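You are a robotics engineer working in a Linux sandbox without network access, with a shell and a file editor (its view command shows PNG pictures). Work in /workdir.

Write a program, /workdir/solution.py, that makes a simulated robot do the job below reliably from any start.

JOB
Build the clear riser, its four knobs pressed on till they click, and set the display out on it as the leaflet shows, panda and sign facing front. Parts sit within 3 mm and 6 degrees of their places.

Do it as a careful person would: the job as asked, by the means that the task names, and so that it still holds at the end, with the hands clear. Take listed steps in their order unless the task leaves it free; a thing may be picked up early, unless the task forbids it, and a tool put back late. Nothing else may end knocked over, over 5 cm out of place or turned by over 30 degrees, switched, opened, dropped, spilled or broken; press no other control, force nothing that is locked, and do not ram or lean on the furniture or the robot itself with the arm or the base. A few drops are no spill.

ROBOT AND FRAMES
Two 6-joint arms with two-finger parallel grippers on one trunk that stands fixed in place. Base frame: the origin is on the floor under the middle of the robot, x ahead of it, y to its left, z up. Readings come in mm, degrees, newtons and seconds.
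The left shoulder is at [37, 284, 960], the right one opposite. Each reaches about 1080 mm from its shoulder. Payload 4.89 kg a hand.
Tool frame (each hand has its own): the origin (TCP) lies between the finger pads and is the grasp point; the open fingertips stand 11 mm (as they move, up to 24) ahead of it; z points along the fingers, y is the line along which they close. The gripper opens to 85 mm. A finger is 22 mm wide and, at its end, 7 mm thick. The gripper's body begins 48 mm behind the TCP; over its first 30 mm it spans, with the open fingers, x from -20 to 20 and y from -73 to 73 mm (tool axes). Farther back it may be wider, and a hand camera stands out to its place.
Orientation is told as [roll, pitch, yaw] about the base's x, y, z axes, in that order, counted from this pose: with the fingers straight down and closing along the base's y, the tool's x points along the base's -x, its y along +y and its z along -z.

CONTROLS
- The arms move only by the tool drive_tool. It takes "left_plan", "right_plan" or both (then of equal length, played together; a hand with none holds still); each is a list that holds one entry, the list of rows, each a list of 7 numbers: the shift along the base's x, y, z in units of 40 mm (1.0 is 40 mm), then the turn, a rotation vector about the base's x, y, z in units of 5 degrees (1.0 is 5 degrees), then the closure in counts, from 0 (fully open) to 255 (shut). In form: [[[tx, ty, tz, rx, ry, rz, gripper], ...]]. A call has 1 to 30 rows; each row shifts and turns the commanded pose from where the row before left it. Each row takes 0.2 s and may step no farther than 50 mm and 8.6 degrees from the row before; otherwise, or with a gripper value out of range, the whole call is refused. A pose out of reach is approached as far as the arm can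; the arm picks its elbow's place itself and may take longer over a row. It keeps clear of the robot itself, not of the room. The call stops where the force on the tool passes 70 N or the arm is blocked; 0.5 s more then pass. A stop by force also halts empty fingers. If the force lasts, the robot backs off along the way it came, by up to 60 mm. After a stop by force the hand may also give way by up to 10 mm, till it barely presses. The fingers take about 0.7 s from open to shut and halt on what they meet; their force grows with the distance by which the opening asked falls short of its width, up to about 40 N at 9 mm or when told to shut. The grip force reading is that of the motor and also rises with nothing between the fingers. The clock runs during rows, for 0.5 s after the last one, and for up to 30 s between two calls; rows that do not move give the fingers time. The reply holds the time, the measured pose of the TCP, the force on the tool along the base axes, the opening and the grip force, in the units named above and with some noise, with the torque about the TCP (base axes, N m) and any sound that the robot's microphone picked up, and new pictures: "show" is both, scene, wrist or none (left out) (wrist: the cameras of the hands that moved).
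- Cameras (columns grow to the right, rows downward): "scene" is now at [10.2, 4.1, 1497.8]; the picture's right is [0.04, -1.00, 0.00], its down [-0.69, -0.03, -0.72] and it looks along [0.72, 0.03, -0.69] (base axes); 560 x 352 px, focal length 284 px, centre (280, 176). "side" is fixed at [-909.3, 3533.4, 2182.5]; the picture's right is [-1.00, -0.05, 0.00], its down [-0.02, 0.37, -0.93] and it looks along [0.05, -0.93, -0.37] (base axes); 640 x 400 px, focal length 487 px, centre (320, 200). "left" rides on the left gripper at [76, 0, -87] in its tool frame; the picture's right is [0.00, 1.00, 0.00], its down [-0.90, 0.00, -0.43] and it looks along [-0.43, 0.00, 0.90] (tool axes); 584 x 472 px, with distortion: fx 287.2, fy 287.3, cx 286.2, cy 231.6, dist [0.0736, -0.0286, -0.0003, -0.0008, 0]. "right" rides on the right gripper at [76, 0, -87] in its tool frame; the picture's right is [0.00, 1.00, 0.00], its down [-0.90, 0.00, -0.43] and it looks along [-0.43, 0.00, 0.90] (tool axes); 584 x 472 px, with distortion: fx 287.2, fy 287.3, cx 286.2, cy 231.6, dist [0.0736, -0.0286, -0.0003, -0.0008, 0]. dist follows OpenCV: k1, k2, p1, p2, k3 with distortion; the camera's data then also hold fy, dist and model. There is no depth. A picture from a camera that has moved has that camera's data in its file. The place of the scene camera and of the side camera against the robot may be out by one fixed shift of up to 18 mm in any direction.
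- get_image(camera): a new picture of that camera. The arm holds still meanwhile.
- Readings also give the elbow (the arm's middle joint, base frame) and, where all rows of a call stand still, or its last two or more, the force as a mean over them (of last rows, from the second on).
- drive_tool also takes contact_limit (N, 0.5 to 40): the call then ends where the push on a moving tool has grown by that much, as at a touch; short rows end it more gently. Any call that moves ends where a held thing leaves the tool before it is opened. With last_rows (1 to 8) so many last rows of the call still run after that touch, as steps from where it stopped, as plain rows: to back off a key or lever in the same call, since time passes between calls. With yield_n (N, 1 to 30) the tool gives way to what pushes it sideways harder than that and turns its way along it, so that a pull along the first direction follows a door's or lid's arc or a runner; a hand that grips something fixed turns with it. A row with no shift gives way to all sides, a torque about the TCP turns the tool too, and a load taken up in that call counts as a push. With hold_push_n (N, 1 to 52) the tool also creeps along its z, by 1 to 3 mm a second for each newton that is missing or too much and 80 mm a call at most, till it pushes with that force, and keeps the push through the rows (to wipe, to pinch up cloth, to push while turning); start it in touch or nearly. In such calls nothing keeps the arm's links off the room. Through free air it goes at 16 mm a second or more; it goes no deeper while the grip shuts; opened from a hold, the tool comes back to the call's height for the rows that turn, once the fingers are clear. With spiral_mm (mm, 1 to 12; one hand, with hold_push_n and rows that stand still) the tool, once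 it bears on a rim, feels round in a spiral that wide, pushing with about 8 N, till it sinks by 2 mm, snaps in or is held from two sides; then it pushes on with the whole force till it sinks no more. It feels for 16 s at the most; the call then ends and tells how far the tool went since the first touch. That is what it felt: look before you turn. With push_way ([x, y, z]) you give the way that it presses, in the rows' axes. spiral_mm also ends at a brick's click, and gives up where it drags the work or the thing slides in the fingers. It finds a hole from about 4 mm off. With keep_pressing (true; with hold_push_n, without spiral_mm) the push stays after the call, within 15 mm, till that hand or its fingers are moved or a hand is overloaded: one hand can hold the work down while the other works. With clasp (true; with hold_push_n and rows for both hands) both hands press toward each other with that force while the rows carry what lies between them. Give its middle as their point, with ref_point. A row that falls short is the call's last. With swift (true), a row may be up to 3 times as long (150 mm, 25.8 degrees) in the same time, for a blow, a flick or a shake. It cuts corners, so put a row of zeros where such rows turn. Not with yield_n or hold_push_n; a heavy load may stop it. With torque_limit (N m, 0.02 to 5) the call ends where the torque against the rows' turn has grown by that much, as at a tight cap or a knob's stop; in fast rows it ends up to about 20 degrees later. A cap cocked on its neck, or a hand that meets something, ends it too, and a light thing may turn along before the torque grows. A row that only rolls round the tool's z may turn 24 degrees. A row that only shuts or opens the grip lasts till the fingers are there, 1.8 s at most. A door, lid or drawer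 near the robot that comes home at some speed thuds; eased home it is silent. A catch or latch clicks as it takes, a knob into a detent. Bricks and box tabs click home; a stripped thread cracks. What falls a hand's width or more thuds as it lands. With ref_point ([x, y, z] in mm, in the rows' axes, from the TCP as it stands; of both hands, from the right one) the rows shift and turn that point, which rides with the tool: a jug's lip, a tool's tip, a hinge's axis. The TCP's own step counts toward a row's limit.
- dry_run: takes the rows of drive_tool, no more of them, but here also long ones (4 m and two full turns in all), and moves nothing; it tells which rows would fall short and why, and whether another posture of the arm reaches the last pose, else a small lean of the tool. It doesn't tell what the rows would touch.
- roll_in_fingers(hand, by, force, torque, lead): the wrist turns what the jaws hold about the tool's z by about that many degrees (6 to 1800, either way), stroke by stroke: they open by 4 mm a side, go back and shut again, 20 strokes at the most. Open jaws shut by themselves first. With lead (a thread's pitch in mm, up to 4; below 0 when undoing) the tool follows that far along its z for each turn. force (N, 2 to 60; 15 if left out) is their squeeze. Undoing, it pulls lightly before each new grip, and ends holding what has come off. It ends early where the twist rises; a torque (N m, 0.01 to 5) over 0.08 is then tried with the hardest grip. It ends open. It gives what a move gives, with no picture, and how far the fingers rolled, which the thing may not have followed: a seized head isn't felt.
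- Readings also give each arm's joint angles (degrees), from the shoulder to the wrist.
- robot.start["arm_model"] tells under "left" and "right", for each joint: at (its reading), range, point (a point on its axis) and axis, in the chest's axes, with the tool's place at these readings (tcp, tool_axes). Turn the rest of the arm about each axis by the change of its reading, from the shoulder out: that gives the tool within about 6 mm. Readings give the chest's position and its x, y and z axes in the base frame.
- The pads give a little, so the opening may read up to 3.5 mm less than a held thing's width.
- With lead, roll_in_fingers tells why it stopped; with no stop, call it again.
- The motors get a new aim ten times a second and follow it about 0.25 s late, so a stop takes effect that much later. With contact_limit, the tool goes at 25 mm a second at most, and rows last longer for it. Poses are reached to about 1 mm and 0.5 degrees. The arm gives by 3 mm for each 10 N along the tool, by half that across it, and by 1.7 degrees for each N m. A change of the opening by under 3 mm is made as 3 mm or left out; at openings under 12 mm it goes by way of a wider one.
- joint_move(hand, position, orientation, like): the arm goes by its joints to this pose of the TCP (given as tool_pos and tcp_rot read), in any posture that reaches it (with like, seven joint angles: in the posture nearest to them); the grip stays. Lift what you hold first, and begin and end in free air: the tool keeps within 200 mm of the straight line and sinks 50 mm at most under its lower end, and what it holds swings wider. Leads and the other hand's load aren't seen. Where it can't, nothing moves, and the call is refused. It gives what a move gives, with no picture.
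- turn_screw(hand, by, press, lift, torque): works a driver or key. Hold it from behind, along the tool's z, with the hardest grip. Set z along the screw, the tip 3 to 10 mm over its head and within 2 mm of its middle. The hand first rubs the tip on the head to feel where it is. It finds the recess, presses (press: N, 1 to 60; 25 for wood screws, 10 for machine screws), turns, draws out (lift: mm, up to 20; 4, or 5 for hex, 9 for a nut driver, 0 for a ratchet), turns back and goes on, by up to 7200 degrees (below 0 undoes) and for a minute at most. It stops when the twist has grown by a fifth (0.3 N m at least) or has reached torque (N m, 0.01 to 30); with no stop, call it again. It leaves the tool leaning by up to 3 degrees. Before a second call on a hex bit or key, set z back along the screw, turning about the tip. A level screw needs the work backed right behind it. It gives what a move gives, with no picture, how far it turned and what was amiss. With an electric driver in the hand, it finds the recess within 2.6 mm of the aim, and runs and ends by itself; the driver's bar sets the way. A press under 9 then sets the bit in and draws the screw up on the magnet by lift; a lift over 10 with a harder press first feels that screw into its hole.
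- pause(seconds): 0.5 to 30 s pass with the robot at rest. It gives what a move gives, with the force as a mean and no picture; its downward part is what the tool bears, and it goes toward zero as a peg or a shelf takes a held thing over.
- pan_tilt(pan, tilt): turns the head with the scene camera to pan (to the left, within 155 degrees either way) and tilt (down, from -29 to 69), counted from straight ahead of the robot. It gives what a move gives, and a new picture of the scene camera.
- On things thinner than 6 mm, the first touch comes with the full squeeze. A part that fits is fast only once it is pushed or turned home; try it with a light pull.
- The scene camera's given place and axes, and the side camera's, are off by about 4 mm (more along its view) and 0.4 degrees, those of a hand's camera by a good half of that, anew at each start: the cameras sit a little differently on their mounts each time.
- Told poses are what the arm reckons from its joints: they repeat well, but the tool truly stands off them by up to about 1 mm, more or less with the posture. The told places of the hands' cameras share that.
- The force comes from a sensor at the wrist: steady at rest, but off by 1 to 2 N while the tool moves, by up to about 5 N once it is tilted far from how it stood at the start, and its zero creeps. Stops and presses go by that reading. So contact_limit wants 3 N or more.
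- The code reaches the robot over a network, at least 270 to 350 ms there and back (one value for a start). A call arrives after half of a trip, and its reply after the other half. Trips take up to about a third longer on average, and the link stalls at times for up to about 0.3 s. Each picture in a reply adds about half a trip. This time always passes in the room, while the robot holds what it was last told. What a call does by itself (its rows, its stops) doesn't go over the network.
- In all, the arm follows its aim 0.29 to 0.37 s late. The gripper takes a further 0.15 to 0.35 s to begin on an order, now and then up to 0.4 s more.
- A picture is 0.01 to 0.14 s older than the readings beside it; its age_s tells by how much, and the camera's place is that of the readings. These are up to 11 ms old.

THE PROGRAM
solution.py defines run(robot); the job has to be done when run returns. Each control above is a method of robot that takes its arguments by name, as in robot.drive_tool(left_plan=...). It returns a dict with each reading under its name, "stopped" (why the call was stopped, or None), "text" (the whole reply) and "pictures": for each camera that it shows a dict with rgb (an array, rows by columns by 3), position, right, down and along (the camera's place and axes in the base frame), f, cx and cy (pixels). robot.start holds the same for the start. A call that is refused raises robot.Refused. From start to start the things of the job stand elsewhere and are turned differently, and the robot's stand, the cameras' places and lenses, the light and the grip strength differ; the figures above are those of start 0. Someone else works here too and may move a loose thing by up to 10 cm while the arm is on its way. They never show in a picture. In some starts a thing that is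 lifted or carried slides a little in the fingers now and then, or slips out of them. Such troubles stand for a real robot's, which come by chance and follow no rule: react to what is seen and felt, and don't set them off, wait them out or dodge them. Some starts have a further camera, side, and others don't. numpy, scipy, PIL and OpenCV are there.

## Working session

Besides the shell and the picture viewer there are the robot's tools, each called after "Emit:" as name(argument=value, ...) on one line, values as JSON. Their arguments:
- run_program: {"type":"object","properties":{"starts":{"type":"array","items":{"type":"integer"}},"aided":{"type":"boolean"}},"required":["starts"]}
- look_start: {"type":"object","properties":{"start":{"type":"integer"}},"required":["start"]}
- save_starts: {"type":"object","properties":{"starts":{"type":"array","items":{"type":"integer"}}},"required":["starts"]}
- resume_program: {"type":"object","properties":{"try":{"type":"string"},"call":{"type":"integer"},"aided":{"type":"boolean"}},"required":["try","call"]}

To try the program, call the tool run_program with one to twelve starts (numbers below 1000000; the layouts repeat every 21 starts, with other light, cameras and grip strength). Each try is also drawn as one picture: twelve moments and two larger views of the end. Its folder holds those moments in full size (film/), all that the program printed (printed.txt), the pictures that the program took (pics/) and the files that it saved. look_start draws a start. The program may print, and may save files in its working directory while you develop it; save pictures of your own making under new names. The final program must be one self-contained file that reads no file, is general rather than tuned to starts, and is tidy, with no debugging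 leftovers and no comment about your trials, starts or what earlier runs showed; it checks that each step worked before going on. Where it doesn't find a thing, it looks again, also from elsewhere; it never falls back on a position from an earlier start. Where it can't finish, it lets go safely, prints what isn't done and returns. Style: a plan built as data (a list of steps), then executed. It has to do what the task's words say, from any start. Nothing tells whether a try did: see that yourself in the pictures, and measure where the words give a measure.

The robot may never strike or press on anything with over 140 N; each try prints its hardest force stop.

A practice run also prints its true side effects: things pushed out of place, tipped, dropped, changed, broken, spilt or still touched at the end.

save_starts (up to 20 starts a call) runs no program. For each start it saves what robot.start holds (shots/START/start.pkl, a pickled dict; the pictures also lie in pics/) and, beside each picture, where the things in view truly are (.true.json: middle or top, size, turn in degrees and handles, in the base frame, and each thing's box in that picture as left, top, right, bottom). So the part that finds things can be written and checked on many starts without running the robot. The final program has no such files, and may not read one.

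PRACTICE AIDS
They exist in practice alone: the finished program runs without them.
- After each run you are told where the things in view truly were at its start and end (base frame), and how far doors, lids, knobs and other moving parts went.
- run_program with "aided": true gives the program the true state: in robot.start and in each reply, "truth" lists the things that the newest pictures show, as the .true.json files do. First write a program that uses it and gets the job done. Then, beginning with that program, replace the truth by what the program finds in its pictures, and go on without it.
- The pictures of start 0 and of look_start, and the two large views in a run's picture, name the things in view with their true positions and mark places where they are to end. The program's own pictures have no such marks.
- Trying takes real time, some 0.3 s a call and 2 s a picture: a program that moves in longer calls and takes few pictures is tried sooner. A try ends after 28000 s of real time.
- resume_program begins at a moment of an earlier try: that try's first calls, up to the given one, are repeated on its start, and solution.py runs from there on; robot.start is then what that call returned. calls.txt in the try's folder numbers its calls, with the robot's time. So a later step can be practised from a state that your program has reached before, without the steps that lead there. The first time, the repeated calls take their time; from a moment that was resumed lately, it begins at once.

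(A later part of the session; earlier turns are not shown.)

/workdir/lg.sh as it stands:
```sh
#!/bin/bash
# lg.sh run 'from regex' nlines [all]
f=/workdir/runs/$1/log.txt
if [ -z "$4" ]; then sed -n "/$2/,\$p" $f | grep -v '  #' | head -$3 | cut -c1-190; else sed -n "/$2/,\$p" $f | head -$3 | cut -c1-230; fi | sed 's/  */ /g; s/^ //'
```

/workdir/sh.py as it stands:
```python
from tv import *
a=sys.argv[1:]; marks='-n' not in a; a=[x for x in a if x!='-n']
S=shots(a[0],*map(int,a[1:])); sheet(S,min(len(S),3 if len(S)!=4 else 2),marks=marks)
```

View /workdir/v/a.png

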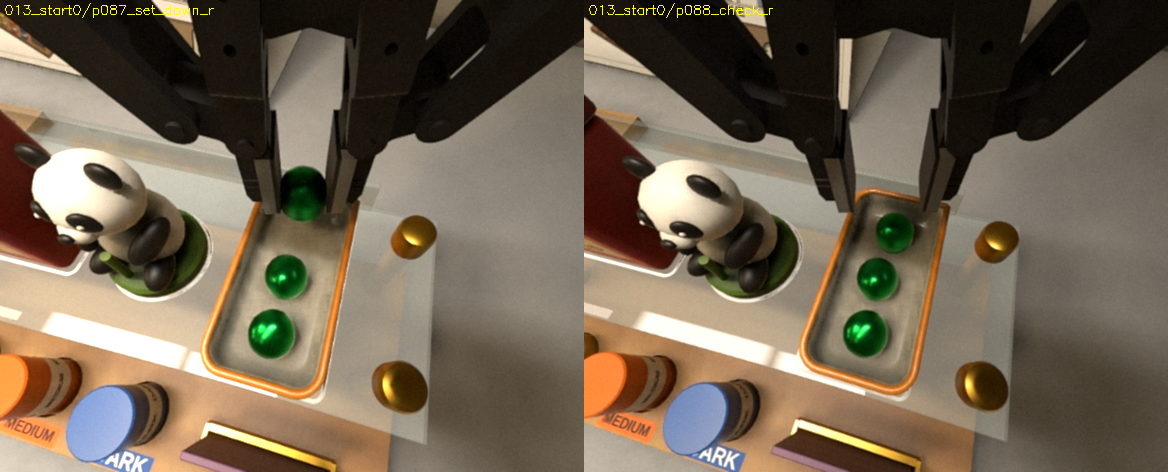

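```bash
cd /workdir && ./lg.sh 013_start3 'STEP set the yellow' 22 all | sed -n '8,22p' | cut -c1-190; grep "held err" runs/013_start[35]/log.txt | sed 's/.*013_//; s/log.txt.*held//; s/  */ /g; s/yaw.*tilt//' | awk '{printf "%s; ",$0}' | cut -c1-1200; echo; ./lg.sh 013_start5 'STEP set knob 2' 32 all | sed -n '8,32p' | grep -v "look p" | cut -c1-170; python sh.py 013_start7 7 8 9
```

```text
378.8 #144 l 16 d [ -0.4 -0.5 -70.5] g 101 {'contact_limit': 6} -> [702.9, 196.8, 780.7] F [0.6, 0.8, 0.4] w 51.7 0.1 
381.1 #145 l 4 d [0. 0. 0.] g 164 -> [703.1, 196.9, 780.7] F [0.4, 0.7, 0.0] w 36.0 21.0 
383.3 #146 l 13 d [ 40.8 -112.4 58.5] g 164 -> [711.2, 174.4, 838.1] F [0.5, 0.5, 0.4] w 30.9 0.1 stopped in row 6: the held thing left the tool; the commanded pose is now the measured one
383.3 PRINT set the yellow tin in its socket: the yellow tin slipped out of the fingers; trying again
386.3 #147 l 10 d [-54.5 64.4 105.4] g 164 -> [657.1, 238.9, 943.6] F [0.8, 0.4, 0.0] w 30.9 0.1 
386.3 look p039_search_l 
391.5 #149 l 18 d [ -0.4 -128.8 -0.1] g 164 -> [656.9, 109.3, 942.8] F [0.8, 0.8, -0.1] w 30.9 0.2 
391.5 look p040_search_l 
391.5 discover yellow tin True upright like 0.92 [704.2 196.9 740. ] 0.0 err [ 0.2 -0.1 -0.2] yaw 0.0 tilt 0.0/0 0.2s
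391.5 plan yellow tin [704.2 196.9 740. ] -> [743.4 84.6 746. ] L c0.3 w36 o51 | lean 0 roll 8 spare 245 | lean 0 roll 1 spare 164 0.6s
396.6 #151 l 12 d [ 47.3 87.6 -92.4] g 101 -> [703.5, 197.1, 850.7] F [0.3, 0.1, -0.5] w 52.0 0.0 
396.6 look p041_take_l 
396.6 confirm yellow tin True n 107 share 0.63 like 0.86 [107, 107] [703.6 197.4 740. ] 0.0 err [-0.4 0.4 -0.2] yaw 0.0 tilt 0.0/0 0.1s
398.7 #153 l 2 d [0.1 0.3 0. ] g 101 -> [703.3, 198.1, 850.6] F [0.7, 0.2, -0.1] w 52.0 0.0 
402.8 #154 l 16 d [ 0.3 -0.7 -70.5] g 101 {'contact_limit': 6} -> [703.5, 197.8, 780.1] F [0.6, 0.2, 0.1] w 52.0 0.0 
start3/ err [-0.5 1.8 0.6]  0.4/1; start3/ err [-1. 0.5 0. ]  0.1/0; start3/ err [-0.8 1.2 0. ]  0.1/0; start3/ err [-0.3 0.9 0.1]  0.3/0; start3/ err [ 0.2 -0.9 0.6]  0.1/0; start3/ err [-0.7 0.3 -0.7]  0.2/0; start3/ err [-0.5 0.8 -0. ]  0.3/0; start3/ err [-0.1 1.1 0.1]  0.3/1; start3/ err [-0.3 0.1 -0. ]  0.1/0; start3/ err [-0.6 0.5 -0.1]  0.1/0; start3/ err [0.3 0.2 0.2]  0.3/0; start3/ err [-75.9 -0.6 24.6]  0.2/0; start3/ err [ 0.5 -0. -0.8]  0.2/0; start3/ err [-0.1 -0.1 -0.2]  0.4/1; start3/ err [-0.9 -0.6 -0.1]  0.3/0; start3/ err [-0. -0.1 -0.4]  0.1/0; start3/ err [-1.2 -0.2 0.3]  0.4/1; start5/ err [0.2 0.3 0.8]  0.3/0; start5/ err [-0.2 0.3 0.2]  0.2/0; start5/ err [ 0.1 -0.1 -0.3]  0.4/1; start5/ err [ 0.3 -0.3 -0.1]  0.7/1; start5/ err [-1.4 0.1 -0.4]  0.3/1; start5/ err [-1.7 0.9 -0.4]  0.0/0; start5/ err [-0.3 0.8 0.1]  0.2/1; start5/ err [-0.7 -0. 0.4]  0.4/0; start5/ err [-0.8 0.3 -0.9]  0.3/90; start5/ err [-0.3 -0.4 -1.4]  0.4/87; start5/ err [-0.7 -0. -1.7]  0.9/86; start5/ err [-0.3 -0.2 -2.1]  0.7/87; start5/ err [-0.3 0.1 -2.4]  0.3/87; start5/ err [ 0.2 -0.1 -1.4]  0.4/87; start5/ err [-0.4 0.1 -2.1]  0.9/87; start5/ err [-0.4 -0.2 -2.3]  0.4/89; start5/

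562.3 #221 r 28 d [ 0.1 0.1 -130.2] g 151 {'contact_limit': 6} -> [792.9, 200.8, 769.4] F [0.0, 0.2, 1.1] w 34.7 0.0 
564.6 #222 r 4 d [0. 0. 0.] g 204 -> [792.9, 200.8, 769.4] F [0.0, 0.0, 1.1] w 20.0 16.1 
566.5 #223 r 30 d [ 67. -319.8 146.6] g 204 -> [792.5, 201.0, 855.6] F [0.5, -0.2, 0.6] w 16.8 0.0 stopped in row 6: the held thing left the tool; the commanded pose is n
566.5 PRINT set knob 2 on its post: the knob slipped out of the fingers; trying again
572.5 #224 r 25 d [-252.5 -721. 204.4] g 204 -> [539.6, -520.0, 1060.5] F [0.3, 0.3, 0.3] w 16.8 0.2 
576.2 #225 l 13 d [ 199.4 -253.5 -116.5] g 174 -> [740.7, 265.3, 943.2] F [1.3, 0.1, -0.1] w 26.9 0.0 
581.2 #227 l 18 d [ -0.2 -128. 0.3] g 174 -> [741.2, 137.9, 943.3] F [0.6, 0.7, 0.0] w 26.9 0.0 
581.2 discover knob True on its back like 0.68 [783. 204.6 750. ] -54.4 err [-0.7 -0.2 1. ] yaw 0.0 tilt 90.0/0 0.5s
581.2 plan knob [783. 204.6 750. ] -> [ 881.4 -212.4 851.4] L c15.8 w20 o35 | lean 35 roll 30 spare 47 | lean 55 roll 25 spare 18 0.2s
586.1 #229 l 12 d [ 62.1 81.2 -132. ] g 151 -> [802.9, 219.6, 811.3] F [0.4, 1.0, 0.3] w 34.7 0.0 
586.1 confirm knob True n 19 share 0.40 like 0.52 [19, 18] [783.6 202.1 750. ] -49.5 err [-0.5 -2. 1. ] yaw 0.0 tilt 90.0/0 0.1s
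588.0 #231 l 2 d [-0.3 -1.3 0. ] g 151 -> [802.3, 217.9, 811.5] F [1.2, 0.7, -0.1] w 34.7 0.0 
590.9 #232 l 10 d [ 0.3 0.4 -41.6] g 151 {'contact_limit': 6} -> [802.5, 217.7, 770.1] F [0.9, 0.4, 0.5] w 34.7 0.0 
593.1 #233 l 4 d [0. 0. 0.] g 204 -> [802.5, 217.7, 770.2] F [1.0, 0.4, 0.5] w 19.5 20.2 
600.1 #234 l 30 d [ 47.4 -347.3 143.4] g 204 -> [850.9, -130.1, 914.1] F [2.3, 1.3, -1.8] w 19.5 20.4 
602.4 #235 l 7 d [ 11.3 -83.1 5.9] g 204 -> [861.9, -213.0, 919.5] F [3.9, 0.9, -1.8] w 19.5 19.9 
602.4 confirm plinth True n 155 share 0.47 like 0.00 [155, 25] [806.3 -49.9 740. ] -88.8 err [ 0.2 -0.9 0. ] yaw 0.2 tilt 0.0/0 0.3s
604.4 #237 l 2 d [1.1 1.2 0. ] g 204 -> [863.3, -211.0, 919.1] F [2.8, 1.3, -1.3] w 19.5 20.8 
608.4 #238 l 19 d [ -0.3 -0.8 -45.2] g 204 {'contact_limit': 4} -> [862.7, -212.2, 883.9] F [3.3, 0.2, -0.3] w 19.5 20.4 stopped in row 16: TOUCH
610.3 #239 l 5 d [0. 0. 0.] g 204 {'hold_push_n': 8} -> [862.6, -212.6, 883.7] F [3.4, 0.1, 7.8] w 19.5 20.6 
611.6 #240 l 2 d [ 0. 0. 14.5] g 204 -> [862.7, -211.6, 891.7] F [2.9, 0.1, -2.1] w 19.5 20.3 
```

```bash
cd /workdir && ls && wc -l src/*.py && cat src/a_geometry.py src/b_shapes.py
```

```text
ba.py
ba2.py
base.py
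build.sh
cal0.pkl
cal0b.pkl
dev.py
dump.py
e1.py
e2.py
ed.py
fit.py
kin.py
lens010.pkl
lg.py
lg.sh
m1.py
m2.py
m3.py
meas.py
mont.py
ortho.py
pics
r1.py
r2.py
r3.py
r4.py
rs.py
runs
sh.py
shots
shp.py
solution.py
src
src_010
start0
t1.py
t2.py
t3.py
t4.py
t5.py
t6.py
t7.py
t8.py
t9.py
tv.py
v
worlds.pkl
x1.py
  114 src/a_geometry.py
  256 src/b_shapes.py
  383 src/c_vision.py
  220 src/d_space.py
   82 src/e_hands.py
  116 src/f_scene.py
  386 src/g_job.py
 1557 total
"""Build the clear riser and set the cocoa display out on it as the leaflet shows.

The hand cameras find every part and are calibrated on the deck's printed outlines. The plinth
is drawn to where both arms reach it. Each step of PLAN then looks at its part, chooses a grasp
that is free at both ends, carries the part low, seats it by touch and looks at the result.
Lengths are in mm, angles in degrees, forces in newtons; poses are 4x4 matrices in the base frame.
"""
from dataclasses import dataclass, field
from functools import cache, cached_property
from itertools import compress, islice, product

import cv2
import numpy as np
from scipy.optimize import least_squares
from scipy.spatial import ConvexHull
from scipy.spatial.transform import Rotation

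TABLE = 740.0
X, Y, Z = np.eye(3)
inverse = np.linalg.inv


class Setback(Exception):
    """An attempt went wrong in a way that another look and another try may mend."""


# ------------------------------------------------------------------------------------ geometry

def length(vectors):
    return np.linalg.norm(vectors, axis=-1)


def frame(position=(0, 0, 0), rotation=np.eye(3)):
    """Poses from positions and rotation matrices; leading axes broadcast."""
    position, rotation = np.asarray(position, float), np.asarray(rotation, float)
    poses = np.zeros(np.broadcast_shapes(position.shape[:-1], rotation.shape[:-2]) + (4, 4))
    poses[..., :3, :3], poses[..., :3, 3], poses[..., 3, 3] = rotation, position, 1
    return poses


def turned(vectors):
    """Poses that only turn, by these rotation vectors."""
    vectors = np.asarray(vectors, float)
    matrices = Rotation.from_rotvec(vectors.reshape(-1, 3), degrees=True).as_matrix()
    return frame(rotation=matrices.reshape(vectors.shape[:-1] + (3, 3)))


def about(axis, angles):
    return turned(np.multiply.outer(angles, axis))


def level(x, y, z, yaw=0):
    return frame(np.stack(np.broadcast_arrays(x, y, z), -1)) @ about(Z, yaw)


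def raised(poses, height):
    return frame(np.multiply.outer(height, Z)) @ poses


def nudged(pose, change, pivot=(0, 0, 0)):
    """The pose shifted by change[:3] and turned by change[3:] about a pivot, in its own axes."""
    return pose @ frame(np.add(pivot, change[:3])) @ turned(change[3:]) @ frame(np.negative(pivot))


def apply(poses, points):
    return np.asarray(points) @ poses[..., :3, :3].swapaxes(-1, -2) + poses[..., None, :3, 3]


def place_of(poses):
    return poses[..., :3, 3]


def yaw_of(poses):
    return np.degrees(np.arctan2(poses[..., 1, 0], poses[..., 0, 0]))


def tilt_of(poses):
    return np.degrees(np.arccos(np.clip(poses[..., 2, 2], -1, 1)))


def angle_between(first, second):
    trace = (first[..., :3, :3] * second[..., :3, :3]).sum((-1, -2))
    return np.degrees(np.arccos(np.clip((trace - 1) / 2, -1, 1)))


def wrap(angles):
    return (angles + 180) % 360 - 180


def grid(*axes):
    """All combinations of the values, one array for each axis."""
    return [a.ravel() for a in np.meshgrid(*axes, indexing="ij")]


def outline(half_x, half_y, corner):
    """The corners of a rounded rectangle."""
    arc = np.radians(np.linspace(0, 90, 7 if corner > 6 else 3))
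    quarter = np.c_[half_x - corner * (1 - np.cos(arc)), half_y - corner * (1 - np.sin(arc))]
    return np.vstack([quarter, quarter[::-1] * (-1, 1), -quarter, quarter[::-1] * (1, -1)])


def spread_over(spans, spacing):
    """Where evenly spaced points fall on a chain of spans: on which span, and at what share."""
    walked = np.r_[0, np.cumsum(spans)]
    stops = np.arange(0, walked[-1], spacing)
    span = np.searchsorted(walked, stops, "right") - 1
    return span, ((stops - walked[span]) / spans[span])[:, None]


def trace(corners, spacing):
    """Evenly spaced points around a polygon."""
    sides = np.roll(corners, -1, 0) - corners
    side, share = spread_over(length(sides), spacing)
    return corners[side] + share * sides[side]

# -------------------------------------------------------------------------------------- shapes
# A thing's origin is the middle of its underside and its front is its own -y side.

@dataclass(eq=False)
class Part:
    """A convex piece of a thing. Its role is "solid", "support" (things may stand on it),
    "print" (a flat patch), "line" (a printed outline) or "clear" (solid, but not to be seen)."""
    colour: str
    points: np.ndarray
    role: str = "solid"

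    @cached_property
    def hull(self):
        return ConvexHull(self.points)

    @cached_property
    def planes(self):
        return np.unique(self.hull.equations.round(4), axis=0)

    def silhouette(self, eye):
        """The two ends of each edge that parts the facets facing the eye from the others."""
        hull = self.hull
        facing = hull.equations[:, :3] @ eye + hull.equations[:, 3] > 0
        facet, corner = np.nonzero(facing[:, None] & ~facing[hull.neighbors])
        return [self.points[hull.simplices[facet, (corner + i) % 3]] for i in (1, 2)]

    def moved(self, pose):
        return Part(self.colour, apply(pose, self.points), self.role)

    def contains(self, points):
        return (points @ self.planes[:, :3].T + self.planes[:, 3]).max(-1) < -0.05

    def crossed(self, starts, ways, first, last):
        """Whether the lines start + t * way pass through the part, for t from first to last."""
        outside = starts @ self.planes[:, :3].T + self.planes[:, 3] + 0.6
        rate = ways @ self.planes[:, :3].T + 1e-9
        crossing = -outside / rate
        enters = np.where(rate < 0, crossing, first).max(-1).clip(min=first)
        return enters < np.where(rate > 0, crossing, last).min(-1).clip(max=last)

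    def surface(self, count):
        """Points spread over the surface, and their normals."""
        if self.role == "line":
            ring = self.points[:len(self.points) // 2]
            points = trace(ring, length(ring - np.roll(ring, 1, 0)).sum() / count)
            return points, np.tile(Z, (len(points), 1))
        corners = self.points[self.hull.simplices]
        area = np.cumsum(length(np.cross(*(corners[:, 1:] - corners[:, :1]).swapaxes(0, 1))))
        facet = np.searchsorted(area, (np.arange(count) + 0.5) / count * area[-1])
        weights = np.random.default_rng(0).dirichlet((1, 1, 1), count)
        return np.einsum("nk,nkd->nd", weights, corners[facet]), self.hull.equations[facet, :3]


def slab(colour, half_x, half_y, bottom, top, at=(0, 0), corner=0.2, role="solid"):
    ring = outline(half_x, half_y, corner) + at
    return Part(colour, np.vstack([np.c_[ring, np.full(len(ring), z)] for z in (top, bottom)]), role)


def lathe(colour, profile, at=(0, 0), role="solid"):
    angles = np.radians(np.arange(0, 360, 15))
    rings = [np.c_[r * np.cos(angles), r * np.sin(angles), np.full(24, z)] for r, z in profile]
    return Part(colour, np.vstack(rings) + (*at, 0), role)


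def drum(colour, radius, bottom, top, at=(0, 0), role="solid"):
    return lathe(colour, [(radius, top), (radius, bottom)], at, role)


def egg(colour, centre, radii, turn=(0, 0, 0)):
    ball = lathe(colour, [(np.cos(a), np.sin(a)) for a in np.radians(np.arange(-80, 90, 20))])
    rotation = Rotation.from_euler("xyz", turn, degrees=True).as_matrix()
    return Part(colour, ball.points * radii).moved(frame(centre, rotation))


@dataclass(eq=False)
class Shape:
    """What a kind of thing looks like. It looks the same again after a turn by `repeat`."""
    parts: list
    repeat: int = 360

    @cached_property
    def points(self):
        return np.vstack([part.points for part in self.parts])

    @cached_property
    def middle(self):
        return (self.points.min(0) + self.points.max(0)) / 2

    @cached_property
    def radius(self):
        return length(self.points - self.middle).max()

    @cached_property
    def solids(self):
        return [part for part in self.parts if part.role in ("solid", "support")]

    @cached_property
    def samples(self):
        """Points on the visible surface, with their normals and the bits of their colours."""
        coloured = [part for part in self.parts if part.colour]
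        total = sum(part.hull.area ** 0.5 for part in coloured)
        found = []
        for part in coloured:
            points, normals = part.surface(int(260 * part.hull.area ** 0.5 / total))
            bare = np.ones(len(points), bool)
            for other in self.parts:
                if other.role not in ("clear", "line"):
                    bare &= ~other.contains(points)
            found.append((points[bare], normals[bare], np.full(bare.sum(), bits_of(part))))
        return [np.concatenate(column) for column in zip(*found)]


POST_HOLES = [(-163, 73.5), (163, 73.5), (-163, -2.5), (163, -2.5)]
SOCKETS = {"yellow": (-125, -60), "orange": (-55, -60), "blue": (15, -60)}
SLOT = (110, -60)
MARKS = {"green tub": (-112, -3.1), "red tub": (-43, -3.1), "panda": (28.1, -3.1),
         "dish": (103.2, -3.1)}
RACK_HOLES = [(x, 0) for x in (-72, -24, 24, 72)]
PLINTH_TOP, DECK_TOP, DISH_FLOOR, SHOULDER = 20, 4, 3, 98


def plinth_shape():
    flat = dict(bottom=PLINTH_TOP - 0.1, top=PLINTH_TOP + 0.1, role="print")
    parts = [slab("wood", 189.8, 94.7, 0, PLINTH_TOP, role="support"),
             slab("brass", 44.8, 8, PLINTH_TOP, PLINTH_TOP + 12, SLOT)]
    parts += [drum("", 3.9, at=at, **flat) for at in POST_HOLES]
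    for colour, (x, y) in SOCKETS.items():
        parts += [drum(colour, 19.6, at=(x, y), **flat),
                  slab(colour, 22, 6.8, at=(x, y - 28.1), **flat)]
    return Shape(parts)


def deck_shape():
    line = dict(bottom=DECK_TOP + 0.3, top=DECK_TOP + 0.4, role="line")
    return Shape([slab("line", 30.3, 24.3, at=MARKS["green tub"], corner=4, **line),
                  slab("line", 30.3, 24.3, at=MARKS["red tub"], corner=4, **line),
                  drum("line", 27.4, at=MARKS["panda"], **line),
                  slab("line", 29.3, 51.3, at=MARKS["dish"], corner=4, **line),
                  slab("", 180, 57.5, 0, DECK_TOP, role="clear"),
                  slab("", 148, 2, DECK_TOP, 30, (0, 55.5), role="clear")])


def tin_shape(colour):
    return Shape([drum(colour, 17.6, 0, 49.5), drum(colour, 18.3, 49.5, 61.5),
                  drum("label", 17.8, 19, 40, role="print")], repeat=15)


def tub_shape(colour):
    return Shape([slab(colour, 27.5, 21.8, 0, 78, corner=3.9),
                  slab(colour, 28.8, 23, 78, 87.5, corner=2.5),
                  slab("label", 20, 22, 12, 62, role="print")], repeat=180)


def dish_shape():
    walls = [slab("", 1.5, 48, 0, 20, (x, 0), role="clear") for x in (-26.3, 26.3)]
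    walls += [slab("", 25, 1.5, 0, 20, (0, y), role="clear") for y in (-49.3, 49.3)]
    return Shape([slab("rim", 26.5, 49.4, 19.7, 19.8, corner=11, role="line"), *walls,
                  slab("paper glare", 20, 43, 0, 3, corner=8, role="floor")], repeat=180)


def panda_shape():
    parts = [drum("lawn", 26.3, 0, 5.5), egg("paper glare", (0, 2.9, 26.4), (20.3, 18, 21.7)),
             egg("paper glare", (0, -0.2, 58.9), (18.7, 16.4, 16.4))]
    for side in (-1, 1):
        parts += [egg("black", (side * 13.1, 0.6, 73.2), (5.6, 2.7, 5.8)),
                  egg("black", (side * 6.3, -13, 59.5), (4.5, 3, 5)),
                  egg("black", (side * 15.1, -6.2, 36.8), (5.8, 12.6, 6), (21.5, 0, -19.5 * side)),
                  egg("black", (side * 12.4, -14.7, 15.5), (8.2, 10.6, 6.9))]
    return Shape(parts)


def leaflet_shape():
    parts = [slab("paper label", 211, 1.5, 1, 70, role="print"), slab("", 212, 1, 0, 304)]
    return Shape([part.moved(about(X, -29.5)) for part in parts])


SHAPES = {
    "plinth": plinth_shape(),
    "deck": deck_shape(),
    "leaflet": leaflet_shape(),
    "rack": Shape([slab("wood", 95, 25, 0, 18)], repeat=180),
    "holder": Shape([slab("wood", 45, 22, 0, 6), slab("wood", 45, 7.5, 6, 17)], repeat=180),
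    "post": Shape([drum("steel", 3.6, 0, 13), drum("steel", 7.5, 13, SHOULDER),
                   drum("steel", 7.5, SHOULDER - 0.1, SHOULDER + 0.1, role="print"),
                   lathe("steel", [(3.8, SHOULDER), (3.8, 112), (2.6, 113.3)])], repeat=15),
    "sign": Shape([slab("purple", 40, 2, 0, 60)]),
    "knob": Shape([lathe("brass", [(10, 0), (10, 14), (9, 16.3), (7, 17.5), (1, 18)])], repeat=15),
    "dish": dish_shape(),
    "panda": panda_shape(),
    "truffle": Shape([lathe("foil", [(10.5, 0), (10.7, 4), (10.7, 9), (10.1, 13), (8, 16),
                                     (5.5, 18), (2, 19.5)])], repeat=15),
    **{f"{colour} tin": tin_shape(colour) for colour in SOCKETS},
    **{f"{colour} tub": tub_shape(colour) for colour in ("green", "red")},
}
SIGN_IN_HOLDER = frame((0, 0, 6))
SHAPES["sign in holder"] = Shape(
    [SHAPES["sign"].parts[0].moved(SIGN_IN_HOLDER), *SHAPES["holder"].parts], repeat=180)


class Thing:
    """Something on the table. It moves along with the thing that it is `on`."""

    def __init__(self, kind, pose, on=None, lost=False):
        self.kind, self.on, self.lost = kind, on, lost
        self.pose, self.rest = pose, "upright"

    @property
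    def pose(self):
        return self.on.pose @ self.local if self.on else self.local

    @pose.setter
    def pose(self, pose):
        self.local = inverse(self.on.pose) @ pose if self.on else pose

    def attach(self, base):
        pose, self.on = self.pose, base
        self.pose = pose

    @property
    def shape(self):
        return SHAPES[self.kind]

    @property
    def centre(self):
        return apply(self.pose, [self.shape.middle])[0]

    def rides_on(self, other):
        return self is other or (self.on is not None and self.on.rides_on(other))


# --------------------------------------------------------------------------------- the gripper

OPEN = 85.3


def fingertip(opening):
    """How far the fingertips stand ahead of the TCP; they swing forward as they close."""
    return np.sqrt(57.5 ** 2 - (opening / 2 - 5.5) ** 2) - 33


def finger_parts(opening):
    """Pad and knuckle of both fingers in the tool frame, from rows of
    (half width, inner y, outer y, z)."""
    y, tip = opening / 2, fingertip(opening)
    pad = [(11, y, y + 7, tip), (11, y, y + 12, tip - 20), (11, y, y + 14, tip - 37.5)]
    knuckle = [(13.5, y + 3, y + 14, tip - 37.5), (19.5, y + 2, y + 31, tip - 49),
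               (19.5, 8, 62 + y / 4, -75)]
    return [Part("", np.array([(sx * half, sy * edge, z) for half, *edges, z in rows
                               for edge in edges for sx in (-1, 1)]))
            for rows in (pad, knuckle) for sy in (-1, 1)]


PALM = slab("", 22, 30, -80, -54)
WRIST = [drum("", 42, -150, -80), drum("", 62, -300, -150), slab("", 30, 26, -125, -72, (72, 0))]
```

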